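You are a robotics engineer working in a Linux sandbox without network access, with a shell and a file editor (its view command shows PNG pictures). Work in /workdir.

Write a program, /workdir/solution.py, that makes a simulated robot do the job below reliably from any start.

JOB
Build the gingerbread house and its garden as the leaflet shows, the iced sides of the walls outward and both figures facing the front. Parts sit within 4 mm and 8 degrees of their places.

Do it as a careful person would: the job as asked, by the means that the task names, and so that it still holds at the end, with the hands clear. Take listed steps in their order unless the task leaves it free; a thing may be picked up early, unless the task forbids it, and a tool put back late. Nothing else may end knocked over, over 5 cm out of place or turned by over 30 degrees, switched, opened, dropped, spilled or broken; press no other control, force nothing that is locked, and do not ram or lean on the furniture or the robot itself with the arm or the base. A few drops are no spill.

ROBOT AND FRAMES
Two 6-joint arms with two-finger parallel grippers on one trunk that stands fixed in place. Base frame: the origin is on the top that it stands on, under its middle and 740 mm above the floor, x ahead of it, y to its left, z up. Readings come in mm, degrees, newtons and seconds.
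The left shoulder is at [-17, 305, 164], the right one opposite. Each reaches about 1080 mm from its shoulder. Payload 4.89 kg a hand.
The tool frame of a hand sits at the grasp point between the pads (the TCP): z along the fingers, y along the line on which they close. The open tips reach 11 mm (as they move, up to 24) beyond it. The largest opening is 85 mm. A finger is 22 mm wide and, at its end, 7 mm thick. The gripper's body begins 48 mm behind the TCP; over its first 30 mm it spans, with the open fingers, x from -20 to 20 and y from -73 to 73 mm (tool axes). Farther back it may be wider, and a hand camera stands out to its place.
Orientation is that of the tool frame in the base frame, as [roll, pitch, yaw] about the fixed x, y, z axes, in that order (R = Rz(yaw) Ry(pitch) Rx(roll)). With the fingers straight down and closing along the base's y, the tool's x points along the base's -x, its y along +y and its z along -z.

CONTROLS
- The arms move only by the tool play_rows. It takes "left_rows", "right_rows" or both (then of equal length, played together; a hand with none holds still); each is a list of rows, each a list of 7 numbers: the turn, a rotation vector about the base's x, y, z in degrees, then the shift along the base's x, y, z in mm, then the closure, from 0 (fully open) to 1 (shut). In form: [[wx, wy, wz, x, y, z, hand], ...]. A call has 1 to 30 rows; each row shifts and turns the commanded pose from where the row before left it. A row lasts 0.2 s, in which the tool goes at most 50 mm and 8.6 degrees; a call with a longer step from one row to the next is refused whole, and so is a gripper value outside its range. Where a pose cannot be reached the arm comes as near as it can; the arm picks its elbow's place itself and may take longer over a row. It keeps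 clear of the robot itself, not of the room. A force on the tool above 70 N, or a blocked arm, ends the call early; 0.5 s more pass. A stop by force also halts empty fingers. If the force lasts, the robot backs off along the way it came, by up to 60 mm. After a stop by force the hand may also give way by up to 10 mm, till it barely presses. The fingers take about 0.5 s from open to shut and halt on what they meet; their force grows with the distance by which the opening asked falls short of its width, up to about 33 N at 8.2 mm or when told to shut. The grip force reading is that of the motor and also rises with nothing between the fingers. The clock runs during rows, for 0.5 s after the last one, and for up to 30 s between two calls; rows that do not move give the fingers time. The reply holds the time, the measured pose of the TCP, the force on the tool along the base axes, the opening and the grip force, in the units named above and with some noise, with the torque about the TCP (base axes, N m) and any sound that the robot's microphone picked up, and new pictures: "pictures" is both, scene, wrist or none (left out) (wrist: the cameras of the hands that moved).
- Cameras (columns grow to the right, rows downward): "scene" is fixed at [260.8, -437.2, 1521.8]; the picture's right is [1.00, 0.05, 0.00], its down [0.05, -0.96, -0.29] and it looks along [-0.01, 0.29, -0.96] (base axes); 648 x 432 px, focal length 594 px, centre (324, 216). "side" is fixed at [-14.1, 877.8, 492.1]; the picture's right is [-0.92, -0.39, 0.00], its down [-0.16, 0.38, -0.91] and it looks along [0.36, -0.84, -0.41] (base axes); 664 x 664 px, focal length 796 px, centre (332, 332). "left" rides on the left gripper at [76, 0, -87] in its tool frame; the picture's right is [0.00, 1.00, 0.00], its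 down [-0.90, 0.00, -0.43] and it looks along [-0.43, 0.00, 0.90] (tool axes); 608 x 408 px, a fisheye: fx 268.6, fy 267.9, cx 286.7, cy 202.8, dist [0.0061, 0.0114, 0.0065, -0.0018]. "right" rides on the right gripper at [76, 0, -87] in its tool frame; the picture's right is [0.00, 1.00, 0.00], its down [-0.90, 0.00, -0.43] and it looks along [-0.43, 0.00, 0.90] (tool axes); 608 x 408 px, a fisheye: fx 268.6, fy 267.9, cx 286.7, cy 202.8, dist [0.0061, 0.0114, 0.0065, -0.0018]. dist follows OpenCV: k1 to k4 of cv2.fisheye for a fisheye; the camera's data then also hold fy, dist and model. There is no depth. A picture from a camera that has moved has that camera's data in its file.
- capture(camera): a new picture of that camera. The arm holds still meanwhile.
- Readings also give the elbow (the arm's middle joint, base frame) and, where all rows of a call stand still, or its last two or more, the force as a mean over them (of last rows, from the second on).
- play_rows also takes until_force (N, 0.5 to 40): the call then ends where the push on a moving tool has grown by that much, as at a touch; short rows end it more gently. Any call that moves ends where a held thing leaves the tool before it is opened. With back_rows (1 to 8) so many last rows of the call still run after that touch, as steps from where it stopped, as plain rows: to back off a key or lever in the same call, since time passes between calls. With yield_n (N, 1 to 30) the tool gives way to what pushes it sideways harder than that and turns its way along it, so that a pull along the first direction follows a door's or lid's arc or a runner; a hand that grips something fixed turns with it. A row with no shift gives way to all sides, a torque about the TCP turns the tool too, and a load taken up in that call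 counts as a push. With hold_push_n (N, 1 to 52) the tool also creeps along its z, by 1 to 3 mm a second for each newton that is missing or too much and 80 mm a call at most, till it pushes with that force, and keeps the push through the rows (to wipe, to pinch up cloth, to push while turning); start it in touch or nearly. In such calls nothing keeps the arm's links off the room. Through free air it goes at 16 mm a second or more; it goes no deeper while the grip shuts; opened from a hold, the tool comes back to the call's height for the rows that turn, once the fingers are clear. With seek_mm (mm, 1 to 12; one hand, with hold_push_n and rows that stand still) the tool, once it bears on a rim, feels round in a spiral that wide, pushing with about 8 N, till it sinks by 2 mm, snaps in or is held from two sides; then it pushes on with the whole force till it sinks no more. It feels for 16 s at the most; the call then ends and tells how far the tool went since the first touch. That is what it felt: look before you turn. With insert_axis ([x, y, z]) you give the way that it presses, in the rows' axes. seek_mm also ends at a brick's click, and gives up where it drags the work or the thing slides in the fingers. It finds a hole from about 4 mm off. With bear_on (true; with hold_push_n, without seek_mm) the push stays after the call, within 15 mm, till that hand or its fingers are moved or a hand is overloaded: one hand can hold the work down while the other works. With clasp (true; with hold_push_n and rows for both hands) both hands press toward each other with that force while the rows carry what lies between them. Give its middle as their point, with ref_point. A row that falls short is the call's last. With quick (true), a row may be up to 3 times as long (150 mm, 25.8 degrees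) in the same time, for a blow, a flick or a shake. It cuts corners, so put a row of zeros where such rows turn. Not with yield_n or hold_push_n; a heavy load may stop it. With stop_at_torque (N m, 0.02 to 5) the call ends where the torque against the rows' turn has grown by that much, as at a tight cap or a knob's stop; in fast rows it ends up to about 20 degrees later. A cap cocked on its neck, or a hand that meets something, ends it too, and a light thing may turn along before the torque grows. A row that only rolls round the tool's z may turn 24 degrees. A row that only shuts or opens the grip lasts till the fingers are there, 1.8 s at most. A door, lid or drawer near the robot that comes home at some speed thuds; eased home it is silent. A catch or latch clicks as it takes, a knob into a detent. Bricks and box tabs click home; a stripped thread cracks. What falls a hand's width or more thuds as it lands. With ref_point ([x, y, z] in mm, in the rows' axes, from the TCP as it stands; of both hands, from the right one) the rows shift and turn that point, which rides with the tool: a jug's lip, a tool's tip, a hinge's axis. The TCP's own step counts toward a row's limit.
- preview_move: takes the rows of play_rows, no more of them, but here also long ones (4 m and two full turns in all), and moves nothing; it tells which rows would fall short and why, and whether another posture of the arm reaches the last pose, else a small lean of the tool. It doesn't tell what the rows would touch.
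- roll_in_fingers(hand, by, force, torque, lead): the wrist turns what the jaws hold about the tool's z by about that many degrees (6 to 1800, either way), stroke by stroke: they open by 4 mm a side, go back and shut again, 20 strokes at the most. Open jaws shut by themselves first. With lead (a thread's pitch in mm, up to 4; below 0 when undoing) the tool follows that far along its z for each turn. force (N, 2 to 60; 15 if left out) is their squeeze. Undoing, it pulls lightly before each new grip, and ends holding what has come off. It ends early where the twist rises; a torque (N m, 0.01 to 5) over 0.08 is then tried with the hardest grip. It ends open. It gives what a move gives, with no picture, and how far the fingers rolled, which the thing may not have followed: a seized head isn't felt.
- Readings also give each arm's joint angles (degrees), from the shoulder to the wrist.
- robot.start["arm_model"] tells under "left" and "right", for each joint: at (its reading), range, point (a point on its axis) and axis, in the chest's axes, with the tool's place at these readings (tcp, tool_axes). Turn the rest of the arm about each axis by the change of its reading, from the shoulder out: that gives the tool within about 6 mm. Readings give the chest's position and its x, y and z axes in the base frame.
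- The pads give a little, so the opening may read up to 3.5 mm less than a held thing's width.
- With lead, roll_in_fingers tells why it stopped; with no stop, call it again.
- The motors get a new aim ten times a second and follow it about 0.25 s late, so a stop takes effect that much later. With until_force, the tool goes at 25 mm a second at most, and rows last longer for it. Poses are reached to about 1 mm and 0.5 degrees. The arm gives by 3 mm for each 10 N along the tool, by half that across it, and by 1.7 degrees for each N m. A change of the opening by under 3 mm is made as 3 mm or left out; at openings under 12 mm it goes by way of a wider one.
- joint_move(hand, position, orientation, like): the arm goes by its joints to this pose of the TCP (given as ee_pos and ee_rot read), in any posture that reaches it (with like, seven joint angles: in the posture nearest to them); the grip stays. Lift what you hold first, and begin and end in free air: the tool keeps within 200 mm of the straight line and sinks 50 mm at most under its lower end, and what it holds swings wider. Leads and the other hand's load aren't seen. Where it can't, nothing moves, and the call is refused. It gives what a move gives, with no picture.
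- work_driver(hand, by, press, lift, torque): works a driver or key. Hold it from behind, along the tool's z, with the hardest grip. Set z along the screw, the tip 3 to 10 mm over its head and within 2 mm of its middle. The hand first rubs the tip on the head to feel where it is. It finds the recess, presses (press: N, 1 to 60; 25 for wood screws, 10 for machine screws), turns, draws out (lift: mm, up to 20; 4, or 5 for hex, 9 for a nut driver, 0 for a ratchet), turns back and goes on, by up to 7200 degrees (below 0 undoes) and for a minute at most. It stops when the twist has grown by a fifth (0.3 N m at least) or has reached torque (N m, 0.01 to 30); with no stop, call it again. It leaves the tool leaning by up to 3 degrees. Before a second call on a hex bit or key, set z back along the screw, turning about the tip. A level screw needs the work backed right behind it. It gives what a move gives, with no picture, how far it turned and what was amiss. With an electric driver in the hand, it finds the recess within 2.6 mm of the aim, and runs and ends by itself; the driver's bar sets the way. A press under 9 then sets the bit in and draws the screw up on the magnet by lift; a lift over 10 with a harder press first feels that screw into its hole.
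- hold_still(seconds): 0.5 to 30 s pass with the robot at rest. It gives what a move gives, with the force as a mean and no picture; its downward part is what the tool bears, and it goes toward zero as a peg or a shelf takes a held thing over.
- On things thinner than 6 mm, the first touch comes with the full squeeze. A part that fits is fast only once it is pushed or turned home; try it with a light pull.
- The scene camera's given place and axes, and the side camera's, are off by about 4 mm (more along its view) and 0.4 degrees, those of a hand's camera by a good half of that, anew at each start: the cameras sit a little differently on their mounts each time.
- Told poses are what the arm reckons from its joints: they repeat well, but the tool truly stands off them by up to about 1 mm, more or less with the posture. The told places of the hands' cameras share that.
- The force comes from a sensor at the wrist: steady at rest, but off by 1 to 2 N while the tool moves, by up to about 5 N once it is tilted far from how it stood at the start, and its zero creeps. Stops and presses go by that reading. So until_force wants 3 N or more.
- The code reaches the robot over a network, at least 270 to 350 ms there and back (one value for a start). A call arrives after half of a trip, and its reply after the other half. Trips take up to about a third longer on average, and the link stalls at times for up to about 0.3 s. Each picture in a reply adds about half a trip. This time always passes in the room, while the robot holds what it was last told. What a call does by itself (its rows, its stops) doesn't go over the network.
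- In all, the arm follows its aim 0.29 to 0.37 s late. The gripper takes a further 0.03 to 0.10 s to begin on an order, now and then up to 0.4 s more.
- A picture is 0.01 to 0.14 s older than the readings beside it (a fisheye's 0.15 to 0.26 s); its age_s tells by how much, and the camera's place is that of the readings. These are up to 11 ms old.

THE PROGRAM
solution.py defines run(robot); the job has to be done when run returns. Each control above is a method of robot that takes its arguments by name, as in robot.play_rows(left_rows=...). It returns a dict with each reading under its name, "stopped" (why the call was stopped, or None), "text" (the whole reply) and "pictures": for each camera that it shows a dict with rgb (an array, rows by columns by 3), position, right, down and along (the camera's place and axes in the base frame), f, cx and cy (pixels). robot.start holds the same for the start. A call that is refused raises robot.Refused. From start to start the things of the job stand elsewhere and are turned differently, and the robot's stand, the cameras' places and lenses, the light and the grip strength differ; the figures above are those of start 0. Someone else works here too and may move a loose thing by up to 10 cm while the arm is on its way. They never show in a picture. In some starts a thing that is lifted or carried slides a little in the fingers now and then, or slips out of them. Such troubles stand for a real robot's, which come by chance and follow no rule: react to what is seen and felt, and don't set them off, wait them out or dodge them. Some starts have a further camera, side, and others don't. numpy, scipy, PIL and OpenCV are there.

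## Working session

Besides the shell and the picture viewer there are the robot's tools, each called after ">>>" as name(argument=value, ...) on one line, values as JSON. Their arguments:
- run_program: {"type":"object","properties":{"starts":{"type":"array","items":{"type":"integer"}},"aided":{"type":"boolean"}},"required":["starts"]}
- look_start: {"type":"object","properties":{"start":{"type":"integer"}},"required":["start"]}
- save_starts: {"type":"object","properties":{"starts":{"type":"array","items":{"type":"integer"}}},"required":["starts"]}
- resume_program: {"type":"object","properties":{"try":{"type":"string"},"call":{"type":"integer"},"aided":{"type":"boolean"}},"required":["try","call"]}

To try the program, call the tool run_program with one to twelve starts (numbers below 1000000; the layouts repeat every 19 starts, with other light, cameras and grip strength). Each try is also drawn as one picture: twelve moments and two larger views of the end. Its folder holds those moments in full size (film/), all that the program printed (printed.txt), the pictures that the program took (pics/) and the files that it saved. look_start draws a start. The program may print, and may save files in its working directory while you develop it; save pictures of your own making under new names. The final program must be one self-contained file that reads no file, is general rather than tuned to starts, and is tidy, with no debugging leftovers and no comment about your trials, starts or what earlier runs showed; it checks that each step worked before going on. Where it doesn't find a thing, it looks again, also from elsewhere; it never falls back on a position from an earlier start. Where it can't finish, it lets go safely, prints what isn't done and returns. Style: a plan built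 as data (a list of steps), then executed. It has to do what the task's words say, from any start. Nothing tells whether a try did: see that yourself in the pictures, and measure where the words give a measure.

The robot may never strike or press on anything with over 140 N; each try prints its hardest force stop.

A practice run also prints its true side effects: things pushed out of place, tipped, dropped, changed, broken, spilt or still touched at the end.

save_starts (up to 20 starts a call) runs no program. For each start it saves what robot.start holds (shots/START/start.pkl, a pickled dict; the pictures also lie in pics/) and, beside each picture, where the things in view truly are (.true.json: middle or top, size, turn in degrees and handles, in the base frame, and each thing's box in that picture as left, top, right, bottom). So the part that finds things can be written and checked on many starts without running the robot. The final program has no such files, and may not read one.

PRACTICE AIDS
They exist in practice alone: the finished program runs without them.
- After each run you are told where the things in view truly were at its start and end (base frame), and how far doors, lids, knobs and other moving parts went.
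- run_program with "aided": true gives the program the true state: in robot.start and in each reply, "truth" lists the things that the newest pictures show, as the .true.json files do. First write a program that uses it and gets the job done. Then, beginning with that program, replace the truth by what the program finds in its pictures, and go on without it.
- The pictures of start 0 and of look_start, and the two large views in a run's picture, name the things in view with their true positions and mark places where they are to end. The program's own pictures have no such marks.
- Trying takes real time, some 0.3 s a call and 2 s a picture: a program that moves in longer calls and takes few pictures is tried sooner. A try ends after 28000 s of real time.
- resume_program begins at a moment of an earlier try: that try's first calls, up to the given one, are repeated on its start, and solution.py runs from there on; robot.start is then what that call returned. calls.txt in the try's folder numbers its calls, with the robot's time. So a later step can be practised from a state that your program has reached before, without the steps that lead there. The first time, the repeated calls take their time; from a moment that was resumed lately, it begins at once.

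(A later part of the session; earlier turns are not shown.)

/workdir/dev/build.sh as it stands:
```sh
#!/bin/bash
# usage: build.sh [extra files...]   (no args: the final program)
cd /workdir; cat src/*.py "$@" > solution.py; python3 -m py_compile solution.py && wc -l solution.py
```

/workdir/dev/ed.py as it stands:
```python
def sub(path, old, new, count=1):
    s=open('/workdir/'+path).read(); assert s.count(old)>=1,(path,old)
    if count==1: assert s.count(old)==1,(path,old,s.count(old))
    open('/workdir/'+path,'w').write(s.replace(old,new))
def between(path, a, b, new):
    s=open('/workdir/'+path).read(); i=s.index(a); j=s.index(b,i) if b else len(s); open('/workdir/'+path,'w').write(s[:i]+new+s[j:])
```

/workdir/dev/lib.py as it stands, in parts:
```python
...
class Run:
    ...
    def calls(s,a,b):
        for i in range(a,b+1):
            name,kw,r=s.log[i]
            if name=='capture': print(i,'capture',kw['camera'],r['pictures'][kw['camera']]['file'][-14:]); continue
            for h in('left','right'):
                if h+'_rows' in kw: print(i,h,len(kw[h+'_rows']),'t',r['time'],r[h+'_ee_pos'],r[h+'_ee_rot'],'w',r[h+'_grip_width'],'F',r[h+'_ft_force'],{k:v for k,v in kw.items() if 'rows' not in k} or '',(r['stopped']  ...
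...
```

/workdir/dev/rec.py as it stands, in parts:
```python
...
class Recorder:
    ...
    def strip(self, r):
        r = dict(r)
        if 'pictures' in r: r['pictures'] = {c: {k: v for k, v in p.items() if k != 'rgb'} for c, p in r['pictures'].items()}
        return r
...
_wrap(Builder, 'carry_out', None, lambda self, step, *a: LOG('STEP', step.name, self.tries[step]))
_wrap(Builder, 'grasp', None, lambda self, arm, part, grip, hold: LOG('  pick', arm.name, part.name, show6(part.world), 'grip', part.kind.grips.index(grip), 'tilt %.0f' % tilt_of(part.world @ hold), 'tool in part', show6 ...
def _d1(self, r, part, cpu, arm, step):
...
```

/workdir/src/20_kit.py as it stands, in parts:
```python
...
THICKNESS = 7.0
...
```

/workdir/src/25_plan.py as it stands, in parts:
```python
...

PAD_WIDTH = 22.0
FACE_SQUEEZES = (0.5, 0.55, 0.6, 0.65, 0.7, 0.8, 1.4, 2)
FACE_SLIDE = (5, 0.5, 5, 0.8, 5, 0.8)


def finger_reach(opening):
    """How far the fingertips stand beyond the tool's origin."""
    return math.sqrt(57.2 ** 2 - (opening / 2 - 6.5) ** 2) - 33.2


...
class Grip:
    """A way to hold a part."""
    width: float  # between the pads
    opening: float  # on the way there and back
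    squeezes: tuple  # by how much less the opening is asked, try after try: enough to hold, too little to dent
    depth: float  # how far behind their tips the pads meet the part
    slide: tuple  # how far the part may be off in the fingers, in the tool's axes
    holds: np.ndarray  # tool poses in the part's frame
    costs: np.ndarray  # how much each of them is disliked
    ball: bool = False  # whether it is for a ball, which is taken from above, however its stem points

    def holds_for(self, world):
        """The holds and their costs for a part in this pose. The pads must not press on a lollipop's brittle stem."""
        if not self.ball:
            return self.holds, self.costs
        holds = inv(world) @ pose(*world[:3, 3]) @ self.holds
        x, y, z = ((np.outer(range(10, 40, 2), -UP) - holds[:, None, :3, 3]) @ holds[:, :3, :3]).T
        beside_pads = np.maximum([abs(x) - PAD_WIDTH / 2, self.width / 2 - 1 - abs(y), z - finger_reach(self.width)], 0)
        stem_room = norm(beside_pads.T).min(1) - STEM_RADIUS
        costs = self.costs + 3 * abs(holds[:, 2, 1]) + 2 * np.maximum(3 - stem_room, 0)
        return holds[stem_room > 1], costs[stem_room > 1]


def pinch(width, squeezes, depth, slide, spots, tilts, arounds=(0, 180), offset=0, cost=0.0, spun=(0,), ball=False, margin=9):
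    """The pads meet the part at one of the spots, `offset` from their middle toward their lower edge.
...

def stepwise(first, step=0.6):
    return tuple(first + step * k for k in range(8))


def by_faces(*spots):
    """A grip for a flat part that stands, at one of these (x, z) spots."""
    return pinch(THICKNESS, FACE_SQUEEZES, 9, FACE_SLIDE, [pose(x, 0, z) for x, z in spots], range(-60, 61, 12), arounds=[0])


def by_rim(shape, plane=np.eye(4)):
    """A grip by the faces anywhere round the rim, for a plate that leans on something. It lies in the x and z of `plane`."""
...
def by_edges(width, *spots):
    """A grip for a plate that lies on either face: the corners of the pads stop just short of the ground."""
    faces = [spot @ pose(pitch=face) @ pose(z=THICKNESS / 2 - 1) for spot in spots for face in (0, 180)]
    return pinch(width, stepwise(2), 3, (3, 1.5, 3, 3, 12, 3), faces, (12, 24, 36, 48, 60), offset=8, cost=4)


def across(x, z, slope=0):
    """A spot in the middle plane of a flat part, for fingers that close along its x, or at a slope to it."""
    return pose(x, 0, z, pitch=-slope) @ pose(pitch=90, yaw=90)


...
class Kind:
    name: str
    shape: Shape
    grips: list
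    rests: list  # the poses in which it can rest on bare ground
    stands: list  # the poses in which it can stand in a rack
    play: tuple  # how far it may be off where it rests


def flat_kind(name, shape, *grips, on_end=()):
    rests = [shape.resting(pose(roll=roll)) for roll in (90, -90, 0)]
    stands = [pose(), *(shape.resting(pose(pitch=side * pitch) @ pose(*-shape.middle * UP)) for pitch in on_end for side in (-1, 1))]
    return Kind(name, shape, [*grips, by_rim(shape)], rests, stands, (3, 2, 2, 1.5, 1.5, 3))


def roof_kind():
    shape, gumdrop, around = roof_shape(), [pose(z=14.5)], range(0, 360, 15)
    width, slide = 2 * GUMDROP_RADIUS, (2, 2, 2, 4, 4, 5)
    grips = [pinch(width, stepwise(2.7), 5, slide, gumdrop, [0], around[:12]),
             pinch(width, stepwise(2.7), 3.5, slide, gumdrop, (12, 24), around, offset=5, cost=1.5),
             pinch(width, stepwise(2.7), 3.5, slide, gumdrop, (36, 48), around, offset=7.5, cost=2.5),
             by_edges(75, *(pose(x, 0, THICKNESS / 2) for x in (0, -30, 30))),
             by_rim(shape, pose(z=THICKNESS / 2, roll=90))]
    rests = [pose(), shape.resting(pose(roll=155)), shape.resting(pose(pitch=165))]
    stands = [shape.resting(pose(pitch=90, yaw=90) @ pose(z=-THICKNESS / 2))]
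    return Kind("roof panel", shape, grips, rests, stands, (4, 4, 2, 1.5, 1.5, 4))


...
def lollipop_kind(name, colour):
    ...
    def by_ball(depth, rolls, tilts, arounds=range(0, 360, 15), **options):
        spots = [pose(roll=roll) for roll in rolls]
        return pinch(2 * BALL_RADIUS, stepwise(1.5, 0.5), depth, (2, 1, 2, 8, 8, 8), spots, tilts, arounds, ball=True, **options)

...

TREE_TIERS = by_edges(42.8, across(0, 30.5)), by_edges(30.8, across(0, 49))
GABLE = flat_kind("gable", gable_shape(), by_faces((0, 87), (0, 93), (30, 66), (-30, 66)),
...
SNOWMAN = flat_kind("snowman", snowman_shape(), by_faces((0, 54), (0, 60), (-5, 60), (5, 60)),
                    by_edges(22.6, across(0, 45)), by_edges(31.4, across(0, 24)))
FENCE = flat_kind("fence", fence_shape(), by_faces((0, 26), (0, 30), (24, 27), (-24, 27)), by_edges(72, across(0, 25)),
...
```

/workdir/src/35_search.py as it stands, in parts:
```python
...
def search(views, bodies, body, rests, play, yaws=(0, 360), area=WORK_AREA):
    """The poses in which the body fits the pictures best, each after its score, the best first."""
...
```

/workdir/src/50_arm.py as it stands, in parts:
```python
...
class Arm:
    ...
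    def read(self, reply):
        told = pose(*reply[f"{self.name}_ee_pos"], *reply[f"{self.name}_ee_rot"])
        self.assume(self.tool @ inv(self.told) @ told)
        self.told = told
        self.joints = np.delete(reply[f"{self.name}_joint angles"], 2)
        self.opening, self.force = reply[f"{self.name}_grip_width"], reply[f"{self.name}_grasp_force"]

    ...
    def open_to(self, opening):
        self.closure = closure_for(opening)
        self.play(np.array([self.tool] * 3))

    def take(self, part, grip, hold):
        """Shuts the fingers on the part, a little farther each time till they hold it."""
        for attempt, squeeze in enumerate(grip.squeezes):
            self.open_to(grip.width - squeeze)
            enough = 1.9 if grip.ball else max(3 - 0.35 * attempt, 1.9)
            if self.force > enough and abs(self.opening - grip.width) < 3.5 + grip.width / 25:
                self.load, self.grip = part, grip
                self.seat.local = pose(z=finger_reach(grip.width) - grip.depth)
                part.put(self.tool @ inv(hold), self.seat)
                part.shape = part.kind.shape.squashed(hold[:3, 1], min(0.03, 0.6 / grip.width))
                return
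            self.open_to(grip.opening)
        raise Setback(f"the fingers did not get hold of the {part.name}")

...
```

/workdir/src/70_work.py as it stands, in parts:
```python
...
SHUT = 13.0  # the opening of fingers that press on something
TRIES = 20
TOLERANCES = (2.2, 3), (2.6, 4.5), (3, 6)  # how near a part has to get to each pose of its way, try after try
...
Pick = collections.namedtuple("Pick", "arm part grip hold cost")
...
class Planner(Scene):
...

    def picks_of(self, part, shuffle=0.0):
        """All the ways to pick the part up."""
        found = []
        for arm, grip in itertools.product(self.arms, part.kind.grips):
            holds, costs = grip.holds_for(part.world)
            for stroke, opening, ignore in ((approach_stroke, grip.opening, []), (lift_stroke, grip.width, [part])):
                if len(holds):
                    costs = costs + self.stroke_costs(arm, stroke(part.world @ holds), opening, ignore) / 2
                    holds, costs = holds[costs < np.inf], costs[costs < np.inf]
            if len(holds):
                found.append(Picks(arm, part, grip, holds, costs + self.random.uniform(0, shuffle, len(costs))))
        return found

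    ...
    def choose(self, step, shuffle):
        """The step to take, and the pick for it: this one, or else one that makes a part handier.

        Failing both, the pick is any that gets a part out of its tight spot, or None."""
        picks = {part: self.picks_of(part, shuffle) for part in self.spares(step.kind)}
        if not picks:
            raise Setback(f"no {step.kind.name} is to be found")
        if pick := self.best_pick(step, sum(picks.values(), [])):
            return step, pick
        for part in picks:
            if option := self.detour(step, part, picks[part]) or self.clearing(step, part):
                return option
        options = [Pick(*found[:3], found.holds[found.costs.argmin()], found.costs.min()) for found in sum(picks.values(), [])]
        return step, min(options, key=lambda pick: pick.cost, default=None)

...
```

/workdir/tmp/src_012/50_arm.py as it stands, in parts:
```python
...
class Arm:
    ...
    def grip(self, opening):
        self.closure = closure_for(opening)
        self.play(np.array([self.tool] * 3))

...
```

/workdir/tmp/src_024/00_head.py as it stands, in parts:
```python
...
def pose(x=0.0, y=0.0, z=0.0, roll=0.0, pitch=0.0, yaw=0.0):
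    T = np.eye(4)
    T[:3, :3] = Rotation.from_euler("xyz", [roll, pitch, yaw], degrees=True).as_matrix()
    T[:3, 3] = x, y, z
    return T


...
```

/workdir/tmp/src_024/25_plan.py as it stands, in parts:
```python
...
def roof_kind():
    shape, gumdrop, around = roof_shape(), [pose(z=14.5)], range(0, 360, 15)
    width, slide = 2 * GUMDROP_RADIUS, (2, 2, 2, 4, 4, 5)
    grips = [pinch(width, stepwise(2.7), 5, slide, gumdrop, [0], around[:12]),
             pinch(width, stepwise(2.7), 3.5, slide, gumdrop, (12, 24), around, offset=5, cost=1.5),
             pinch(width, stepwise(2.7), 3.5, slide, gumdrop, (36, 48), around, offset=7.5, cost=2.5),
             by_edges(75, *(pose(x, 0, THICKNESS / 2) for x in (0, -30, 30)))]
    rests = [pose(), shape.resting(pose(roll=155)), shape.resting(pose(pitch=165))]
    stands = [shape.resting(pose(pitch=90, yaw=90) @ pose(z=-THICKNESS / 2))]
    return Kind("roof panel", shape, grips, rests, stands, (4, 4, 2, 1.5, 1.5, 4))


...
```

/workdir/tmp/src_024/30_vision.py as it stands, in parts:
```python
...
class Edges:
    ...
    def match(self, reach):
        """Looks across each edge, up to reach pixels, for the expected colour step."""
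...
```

```bash
cd /workdir; export OMP_NUM_THREADS=1; sed -i 's/^TRIES = 20/TRIES = 16/' src/70_work.py; (python3 dev/fake.py 0 1 2 3 4 5 6 7 8 9 > tmp/f0.txt 2>&1 &) ; (python3 dev/fake.py 10 11 12 13 14 15 16 17 18 > tmp/f1.txt 2>&1 &); python3 - <<'EOF'
exec(open('/workdir/dev/lib.py').read())
R=Run('026_start51'); R.calls(69,90)
EOF
ls runs/026_start51/film
```

```text
69 right 25 t 613.7 [469.3, 359.1, 101.3] [179.5, 24.0, -109.4] w 12.5 F [0.1, 0.2, -0.6]  
70 right 3 t 615.7 [469.3, 359.1, 101.4] [179.5, 24.0, -109.4] w 85.3 F [0.1, 0.2, -0.8]  
71 capture right /206_right.png
72 right 7 t 619.0 [475.8, 380.0, 52.7] [179.7, 23.8, -108.8] w 85.3 F [0.8, 0.1, -0.1]  
73 capture right /208_right.png
74 right 6 t 622.1 [474.2, 380.6, 52.8] [-179.8, 23.5, -109.0] w 85.3 F [0.6, 0.6, -0.5]  
75 right 10 t 625.2 [480.6, 394.0, 20.6] [-179.8, 23.5, -109.0] w 85.3 F [1.0, -0.1, 0.2] {'until_force': 4.0} 
76 right 3 t 627.0 [480.6, 393.9, 20.8] [-179.9, 23.5, -109.0] w 74.5 F [0.2, -0.2, 1.4]  
77 right 3 t 628.9 [480.5, 393.9, 20.8] [-179.9, 23.5, -109.0] w 85.3 F [0.6, -0.2, 0.1]  
78 right 3 t 630.7 [480.4, 393.9, 21.1] [-179.8, 23.5, -109.0] w 73.9 F [1.0, -0.1, 2.0]  
79 right 3 t 632.6 [480.3, 394.0, 20.1] [-179.8, 23.5, -109.0] w 84.7 F [0.6, 0.5, 0.2]  
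80 right 3 t 634.4 [480.2, 394.0, 21.0] [-179.7, 23.5, -108.9] w 73.7 F [0.9, 0.7, 2.7]  
81 right 3 t 636.2 [480.2, 394.0, 20.9] [-179.7, 23.5, -108.9] w 85.3 F [0.7, 0.4, 0.4]  
82 right 3 t 638.0 [480.2, 393.9, 21.5] [-179.7, 23.5, -108.9] w 72.8 F [1.0, 0.7, 1.7]  
83 right 3 t 639.9 [480.2, 393.9, 20.4] [-179.7, 23.5, -108.9] w 84.7 F [0.4, 0.3, -0.3]  
84 right 3 t 641.9 [480.5, 393.8, 21.4] [-179.7, 23.6, -108.9] w 72.8 F [1.1, 1.2, 1.8]  
85 right 3 t 643.7 [480.3, 394.0, 20.4] [179.8, 23.4, -109.1] w 85.3 F [0.4, 0.3, -0.2]  
86 right 3 t 645.8 [480.6, 394.4, 20.6] [179.9, 23.7, -109.0] w 73.1 F [0.3, 0.7, -0.3]  stopped in row 3 (right hand):
87 right 3 t 647.6 [480.6, 394.4, 20.4] [179.9, 23.8, -109.0] w 85.3 F [0.5, 0.9, -0.1]  
88 right 3 t 649.4 [480.7, 394.2, 21.1] [180.0, 23.8, -109.0] w 71.3 F [0.7, 1.4, 2.4]  
89 right 8 t 652.1 [480.6, 393.9, 56.1] [179.9, 23.8, -109.0] w 70.5 F [0.3, 0.4, -0.7]  
00_0s.png
01_99s.png
02_157s.png
03_260s.png
04_392s.png
05_648s.png
06_899s.png
07_1312s.png
08_1536s.png
09_1896s.png
10_2218s.png
11_2694s.png
```

```bash
cd /workdir; export OMP_NUM_THREADS=1; cat > tmp/g.py <<'EOF'
import sys,glob,re,pickle,numpy as np
for d in sorted(glob.glob('/workdir/runs/024_start*')+glob.glob('/workdir/runs/019_start*')):
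    L=open(d+'/log.txt').read().splitlines(); rec=pickle.load(open(d+'/rec.pkl','rb'))
    for i,l in enumerate(L):
        m=re.search(r'pick (\w+) (.*?) \[.*grip (\d) tilt (\d+)',l)
        if not m or m[3]=='0' or 'lol' in m[2] or ('roof' in m[2] and m[3]!='3'): continue
        h=m[1]; out=[]; end=''
        for x in L[i+1:i+40]:
            g=re.match(r'\[(\d+).*grip ([\d.]+) -> ([\d.]+) ([\d.]+)',x)
            if g: c=int(g[1]); out.append(f"{float(g[2]):.1f}>{g[3]}/{g[4]}z{rec[c][2][h+'_ft_force'][2]-rec[c-1][2][h+'_ft_force'][2]:.1f}")
            if 'SETBACK' in x or 'placed' in x: end=x.split('] ',1)[1].strip()[:8]+x[-14:]*('SETB' in x); break
        print(d[-2:],m[2][:8],m[3],m[4],*out[-4:],end)
EOF
python3 tmp/g.py
```

```text
38 fence 2 24 70.0>71.5/3.8z-0.4 SETBACK gers as it did
38 fence 2 24 68.2>68.3/0.9z0.1 67.6>68.3/3.0z0.0 SETBACK gers as it did
38 fence 1 36 70.0>70.8/0.8z3.2 68.2>68.8/2.5z4.7 SETBACK gers as it did
39 snowman 1 35 20.6>25.6/13.0z0.4 placed r
39 fence 2 24 70.0>71.6/3.2z0.6 placed r
40 fence 2 36 70.0>71.0/4.9z0.1 placed r
43 fence 2 24 70.0>71.6/4.3z0.1 placed r
45 fence 2 24 69.4>69.5/1.8z0.4 68.8>69.5/2.8z0.0 placed r
46 fence 2 24 70.0>71.2/4.1z0.0 SETBACK gers as it did
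47 fence 2 36 70.0>71.7/3.8z1.0 placed r
48 fence 2 24 67.6>68.4/2.4z0.3 SETBACK gers as it did
49 fence 2 0 70.0>71.6/3.7z1.1 SETBACK gers as it did
52 forked t 1 52 40.8>44.4/11.7z0.1 SETBACK into its place
52 forked t 1 14 40.8>44.1/9.7z2.3 placed r
53 gingerbr 2 46 18.2>18.9/1.1z0.8 17.6>18.9/2.1z0.3 SETBACK ingerbread man
53 gingerbr 2 57 SETBACK ingerbread man
53 gingerbr 1 60 41.4>41.9/2.8z0.0 40.2>41.6/2.7z0.2 placed g
53 fence 2 24 70.0>71.7/4.1z0.8 SETBACK of the fingers
53 fence 1 15 70.0>70.4/1.0z-0.6 69.4>70.4/2.4z-0.2 68.8>70.1/3.9z-0.2 placed t
53 fence 1 24 70.0>70.4/1.6z0.7 69.4>70.1/3.1z0.4 placed r
54 wall 1 46 54.0>54.7/2.5z0.6 53.4>54.7/2.4z1.0 52.8>54.4/4.2z1.1 placed r
54 fence 2 24 70.0>71.5/2.7z0.6 69.4>71.2/4.7z1.0 placed r
55 forked t 2 17 28.8>31.6/6.3z0.1 placed t
55 forked t 2 48 28.8>32.8/14.6z3.1 placed r
55 fence 1 49 SETBACK rasp the fence
55 fence 1 48 SETBACK rasp the fence
55 fence 1 48 SETBACK rasp the fence
55 fence 1 48 70.0>71.3/4.4z0.2 placed r
58 gingerbr 2 9 17.6>17.7/0.7z0.0 16.4>16.8/1.0z0.9 14.6>14.8/1.5z2.7 SETBACK ingerbread man
58 gingerbr 1 43 41.4>42.9/1.8z0.8 40.8>42.9/1.6z0.2 40.2>42.3/3.2z0.7 SETBACK  the right arm
58 fence 2 24 70.0>71.6/2.8z1.1 69.4>71.6/3.8z0.4 placed r
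59 roof pan 3 17 SETBACK t where it was
59 roof pan 3 11 SETBACK t where it was
59 roof pan 3 13 SETBACK t where it was
59 roof pan 3 14 SETBACK t where it was
59 roof pan 3 24 SETBACK t where it was
59 roof pan 3 12 73.0>74.4/2.7z2.3 72.4>74.1/2.9z1.0 SETBACK gers as it did
60 wall 1 25 54.0>54.7/2.1z0.2 53.4>54.7/2.6z1.4 52.8>54.5/3.9z1.3 placed r
61 wall 1 29 54.0>54.8/2.7z1.4 53.4>54.8/3.3z0.9 placed r
```

```bash
cd /workdir; export OMP_NUM_THREADS=1; cat > tmp/e.py <<'EOF'
exec(open('/workdir/dev/ed.py').read())
between('src/25_plan.py','PAD_WIDTH = 22.0','def finger_reach','''PAD_WIDTH = 22.0
FACE_SLIDE = (5, 0.5, 5, 0.8, 5, 0.8)
WANING = (3, 2.65, 2.3, 1.95, 1.9, 1.9, 1.9, 1.9)
FACE_SQUEEZES = tuple(zip((0.5, 0.55, 0.6, 0.65, 0.7, 0.8, 1.4, 2), WANING))


''')
sub('src/25_plan.py','    squeezes: tuple  # by how much less the opening is asked, try after try: enough to hold, too little to dent','    squeezes: tuple  # try after try, by how much less the opening is asked and what force will do: firm, but no harm')
between('src/25_plan.py','def stepwise(','def by_faces','''def stepwise(first, step=0.6, forces=WANING):
    return tuple((first + step * k, force) for k, force in enumerate(forces))


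''')
sub('src/25_plan.py','return pinch(width, stepwise(2), 3, (3, 1.5, 3, 3, 12, 3), faces,','return pinch(width, stepwise(2, 0.8, [3.3] * 9), 3, (3, 1.5, 3, 3, 12, 3), faces,')
sub('src/25_plan.py','stepwise(1.5, 0.5), depth','stepwise(1.5, 0.5, [1.9] * 8), depth')
sub('src/25_plan.py','by_edges(42.8, across(0, 30.5)), by_edges(30.8, across(0, 49))','by_edges(44, across(0, 30.5)), by_edges(32, across(0, 49))')
sub('src/25_plan.py','by_edges(22.6, across(0, 45))','by_edges(23.5, across(0, 45))')
sub('src/50_arm.py','''        for attempt, squeeze in enumerate(grip.squeezes):
            self.open_to(grip.width - squeeze)
            enough = 1.9 if grip.ball else max(3 - 0.35 * attempt, 1.9)
''','''        for squeeze, enough in grip.squeezes:
            self.open_to(grip.width - squeeze)
''')
EOF
python3 tmp/e.py; sleep 500; cat tmp/f0.txt tmp/f1.txt | grep -v "are built" | sed -E 's/gabl:[LR]0>0 //g; s/wall:[LR]0>0 //g; s/fork:[LR]0>0 //g; s/poin:[LR]0>0 //g'
```

```text
0 sim 915s cpu 89 roof:R0>40 roof:R0>40 cand:R0>0 ging:L12>12 snow:R12>12 oran/1:L50>35 (NOVIEW) purp/1:R60>38 fenc:R24>24 fenc/2:L24>24
1 sim 1017s cpu 129 roof:L0>40 roof/2:L36>10 cand:L0>0 ging:L12>12 snow:R12>12 oran/1:L60>63* oran/1:L40>43 purp/1:L30>57 fenc:R0>0 fenc/3:L45>45[923,280]
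2 sim 973s cpu 83 roof:L0>40 roof/1:L24>18 cand:R0>0 ging:L12>12 snow:R12>12 oran:L10>11 purp/2:R48>39 fenc:L0>0 fenc/2:L36>36* fenc:L0>0[1162,394]
3 sim 925s cpu 79 roof:L0>40 roof/1:L24>16 cand:L0>0 ging:L12>12 snow:R12>12 oran/1:L30>56 purp/1:R20>64 fenc:R0>0 fenc:L36>36
4 sim 924s cpu 105 roof:R0>40 roof/1:L12>30 cand:R0>0 ging:L12>12 snow:R12>12 (NOVIEW) oran/1:R30>59 purp/1:R40>41 fenc:R0>0 fenc/2:L36>36* fenc:L12>12
10 sim 959s cpu 122 roof:R0>40 roof:R0>40 cand:R0>0 ging:L12>12 snow:R12>12 oran/2:L36>41* oran/1:L30>50 purp/2:R49>43 fenc:R0>0 fenc/2:L24>24
11 sim 946s cpu 101 roof:R0>40 roof:R0>40 cand:R0>0 ging:L12>12 snow:R12>12 oran:L10>12 purp/2:L12>73 fenc:L0>0 fenc:R24>24
12 sim 924s cpu 56 roof:L0>40 roof:R0>40 cand:R0>0 ging:L12>12 snow:R12>12 oran/2:L26>64 purp/1:R40>44 fenc:L12>12 fenc:R0>0
13 sim 950s cpu 127 roof:L0>40 roof:R0>40 cand:R0>0 ging:L12>12 snow:R12>12 oran/2:L49>49* oran/1:L40>40 purp/1:R60>33 fenc:L0>0 fenc/2:L24>24
14 sim 937s cpu 147 roof:L0>40 roof/1:L24>16 cand:L0>0 ging:L12>12 snow:R12>12 oran:L10>12 purp:R0>1 fenc:R0>0 fenc/2:L24>24
```

```bash
cd /workdir; export OMP_NUM_THREADS=1; cat > tmp/e.py <<'EOF'
exec(open('/workdir/dev/ed.py').read())
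sub('src/25_plan.py','''    play: tuple  # how far it may be off where it rests
''','''    play: tuple  # how far it may be off where it rests
    last_resorts: tuple = ()  # grips that only serve to get it out of a tight spot
''')
sub('src/25_plan.py','return Kind(name, shape, [*grips, by_rim(shape)], rests, stands, (3, 2, 2, 1.5, 1.5, 3))','return Kind(name, shape, grips, rests, stands, (3, 2, 2, 1.5, 1.5, 3), [by_rim(shape)])')
sub('src/25_plan.py','''for x in (0, -30, 30))),
             by_rim(shape, pose(z=THICKNESS / 2, roll=90))]''','''for x in (0, -30, 30)))]''')
sub('src/25_plan.py','stands, (4, 4, 2, 1.5, 1.5, 4))','stands, (4, 4, 2, 1.5, 1.5, 4), [by_rim(shape, pose(z=THICKNESS / 2, roll=90))])')
sub('src/70_work.py','''    def picks_of(self, part, shuffle=0.0):
        """All the ways to pick the part up."""
        found = []
        for arm, grip in itertools.product(self.arms, part.kind.grips):''','''    def picks_of(self, part, shuffle=0.0, last_resorts=()):
        """All the ways to pick the part up."""
        found = []
        for arm, grip in itertools.product(self.arms, [*part.kind.grips, *last_resorts]):''')
sub('src/70_work.py','''        options = [Pick(*found[:3], found.holds[found.costs.argmin()], found.costs.min()) for found in sum(picks.values(), [])]
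''','''        options = [Pick(arm, part, grip, holds[costs.argmin()], costs.min())
                   for part in picks for arm, _, grip, holds, costs in self.picks_of(part, shuffle, part.kind.last_resorts)]
''')
sub('dev/rec.py',"part.kind.grips.index(grip)","[*part.kind.grips,*part.kind.last_resorts].index(grip)")
sub('dev/fake.py',"part.kind.grips.index(grip)","[*part.kind.grips,*part.kind.last_resorts].index(grip)")
EOF
python3 tmp/e.py; sleep 420; cat tmp/f0.txt tmp/f1.txt | grep -v "are built" | grep -v "^[0-4] \|^1[0-4] " | sed -E 's/gabl:[LR]0>0 //g; s/wall:[LR]0>0 //g; s/fork:[LR]0>0 //g; s/poin:[LR]0>0 //g'
```

```text
5 sim 980s cpu 161 roof:L0>40 roof:R0>40 cand:R0>0 ging:L12>12 snow:R12>12 oran/1:L40>43 purp/3:R49>40* purp/1:R40>40 fenc:L0>0 fenc/2:L24>24
6 sim 952s cpu 119 roof:R0>40 roof:R0>40 cand:R0>0 ging:L12>12 snow:R12>12 oran:L10>12 purp:L10>72 fenc:L12>12 fenc:L48>48* fenc:L12>12
7 sim 959s cpu 74 roof:R0>40 roof:R0>40 cand:R0>0 ging:L12>12 snow:R12>12 fenc/2:L24>24* oran/2:L48>46 purp/3:R10>75 fenc:L0>0 fenc:R0>0
8 sim 920s cpu 71 roof:L0>40 roof/2:L36>10 cand:L0>0 ging:L12>12 snow:R12>12 oran/1:L50>35 purp/3:R26>57 fenc:R0>0 fenc/2:L36>36
9 sim 988s cpu 80 roof:L0>40 roof/2:L36>10 cand:L0>0 ging:L12>12 snow:R12>12 oran/1:L50>32 purp/1:R30>61 fenc:R0>0 fenc/2:L36>36* fenc:L0>0
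15 sim 944s cpu 84 roof:R0>40 roof:R0>40 cand:R0>0 ging:L12>12 snow:R12>12 oran/1:L60>23 purp/1:R30>55 fenc:L0>0 fenc/2:L24>24
16 sim 922s cpu 121 roof:R0>40 roof:R0>40 cand:R0>0 ging:L12>12 snow:R12>12 oran:L10>10 purp/1:L30>53[1159,528] fenc:L0>0 fenc/2:L24>24
17 sim 914s cpu 116 roof:L0>40 roof/1:L24>16 cand:L0>0 ging:L12>12 snow:R12>12 oran/1:L60>24 purp:R0>3 fenc:L24>24 fenc:R0>0
18 sim 920s cpu 90 roof:R0>40 roof:R0>40 cand:R0>0 ging:L12>12 snow:R12>12 oran/1:L50>36 purp/1:L20 (NOVIEW) (NOVIEW)>67 fenc:L0>0 fenc:R12>12
```

```bash
cd /workdir; export OMP_NUM_THREADS=1; dev/build.sh dev/rec.py; timeout 200 python3 dev/fake.py 11 | cut -c1-200; cp -r src tmp/src_027
```

```text
2395 solution.py
The house and its garden are built.
11 sim 946s cpu 107 gabl:L0>0 gabl:R0>0 wall:L0>0 wall:R0>0 roof:R0>40 roof:R0>40 cand:R0>0 fork:L0>0 fork:R0>0 poin:L0>0 poin:R0>0 ging:L12>12 snow:R12>12 oran:L10>12 purp/2:L12>73 fenc:L0>0 fenc:R24
```

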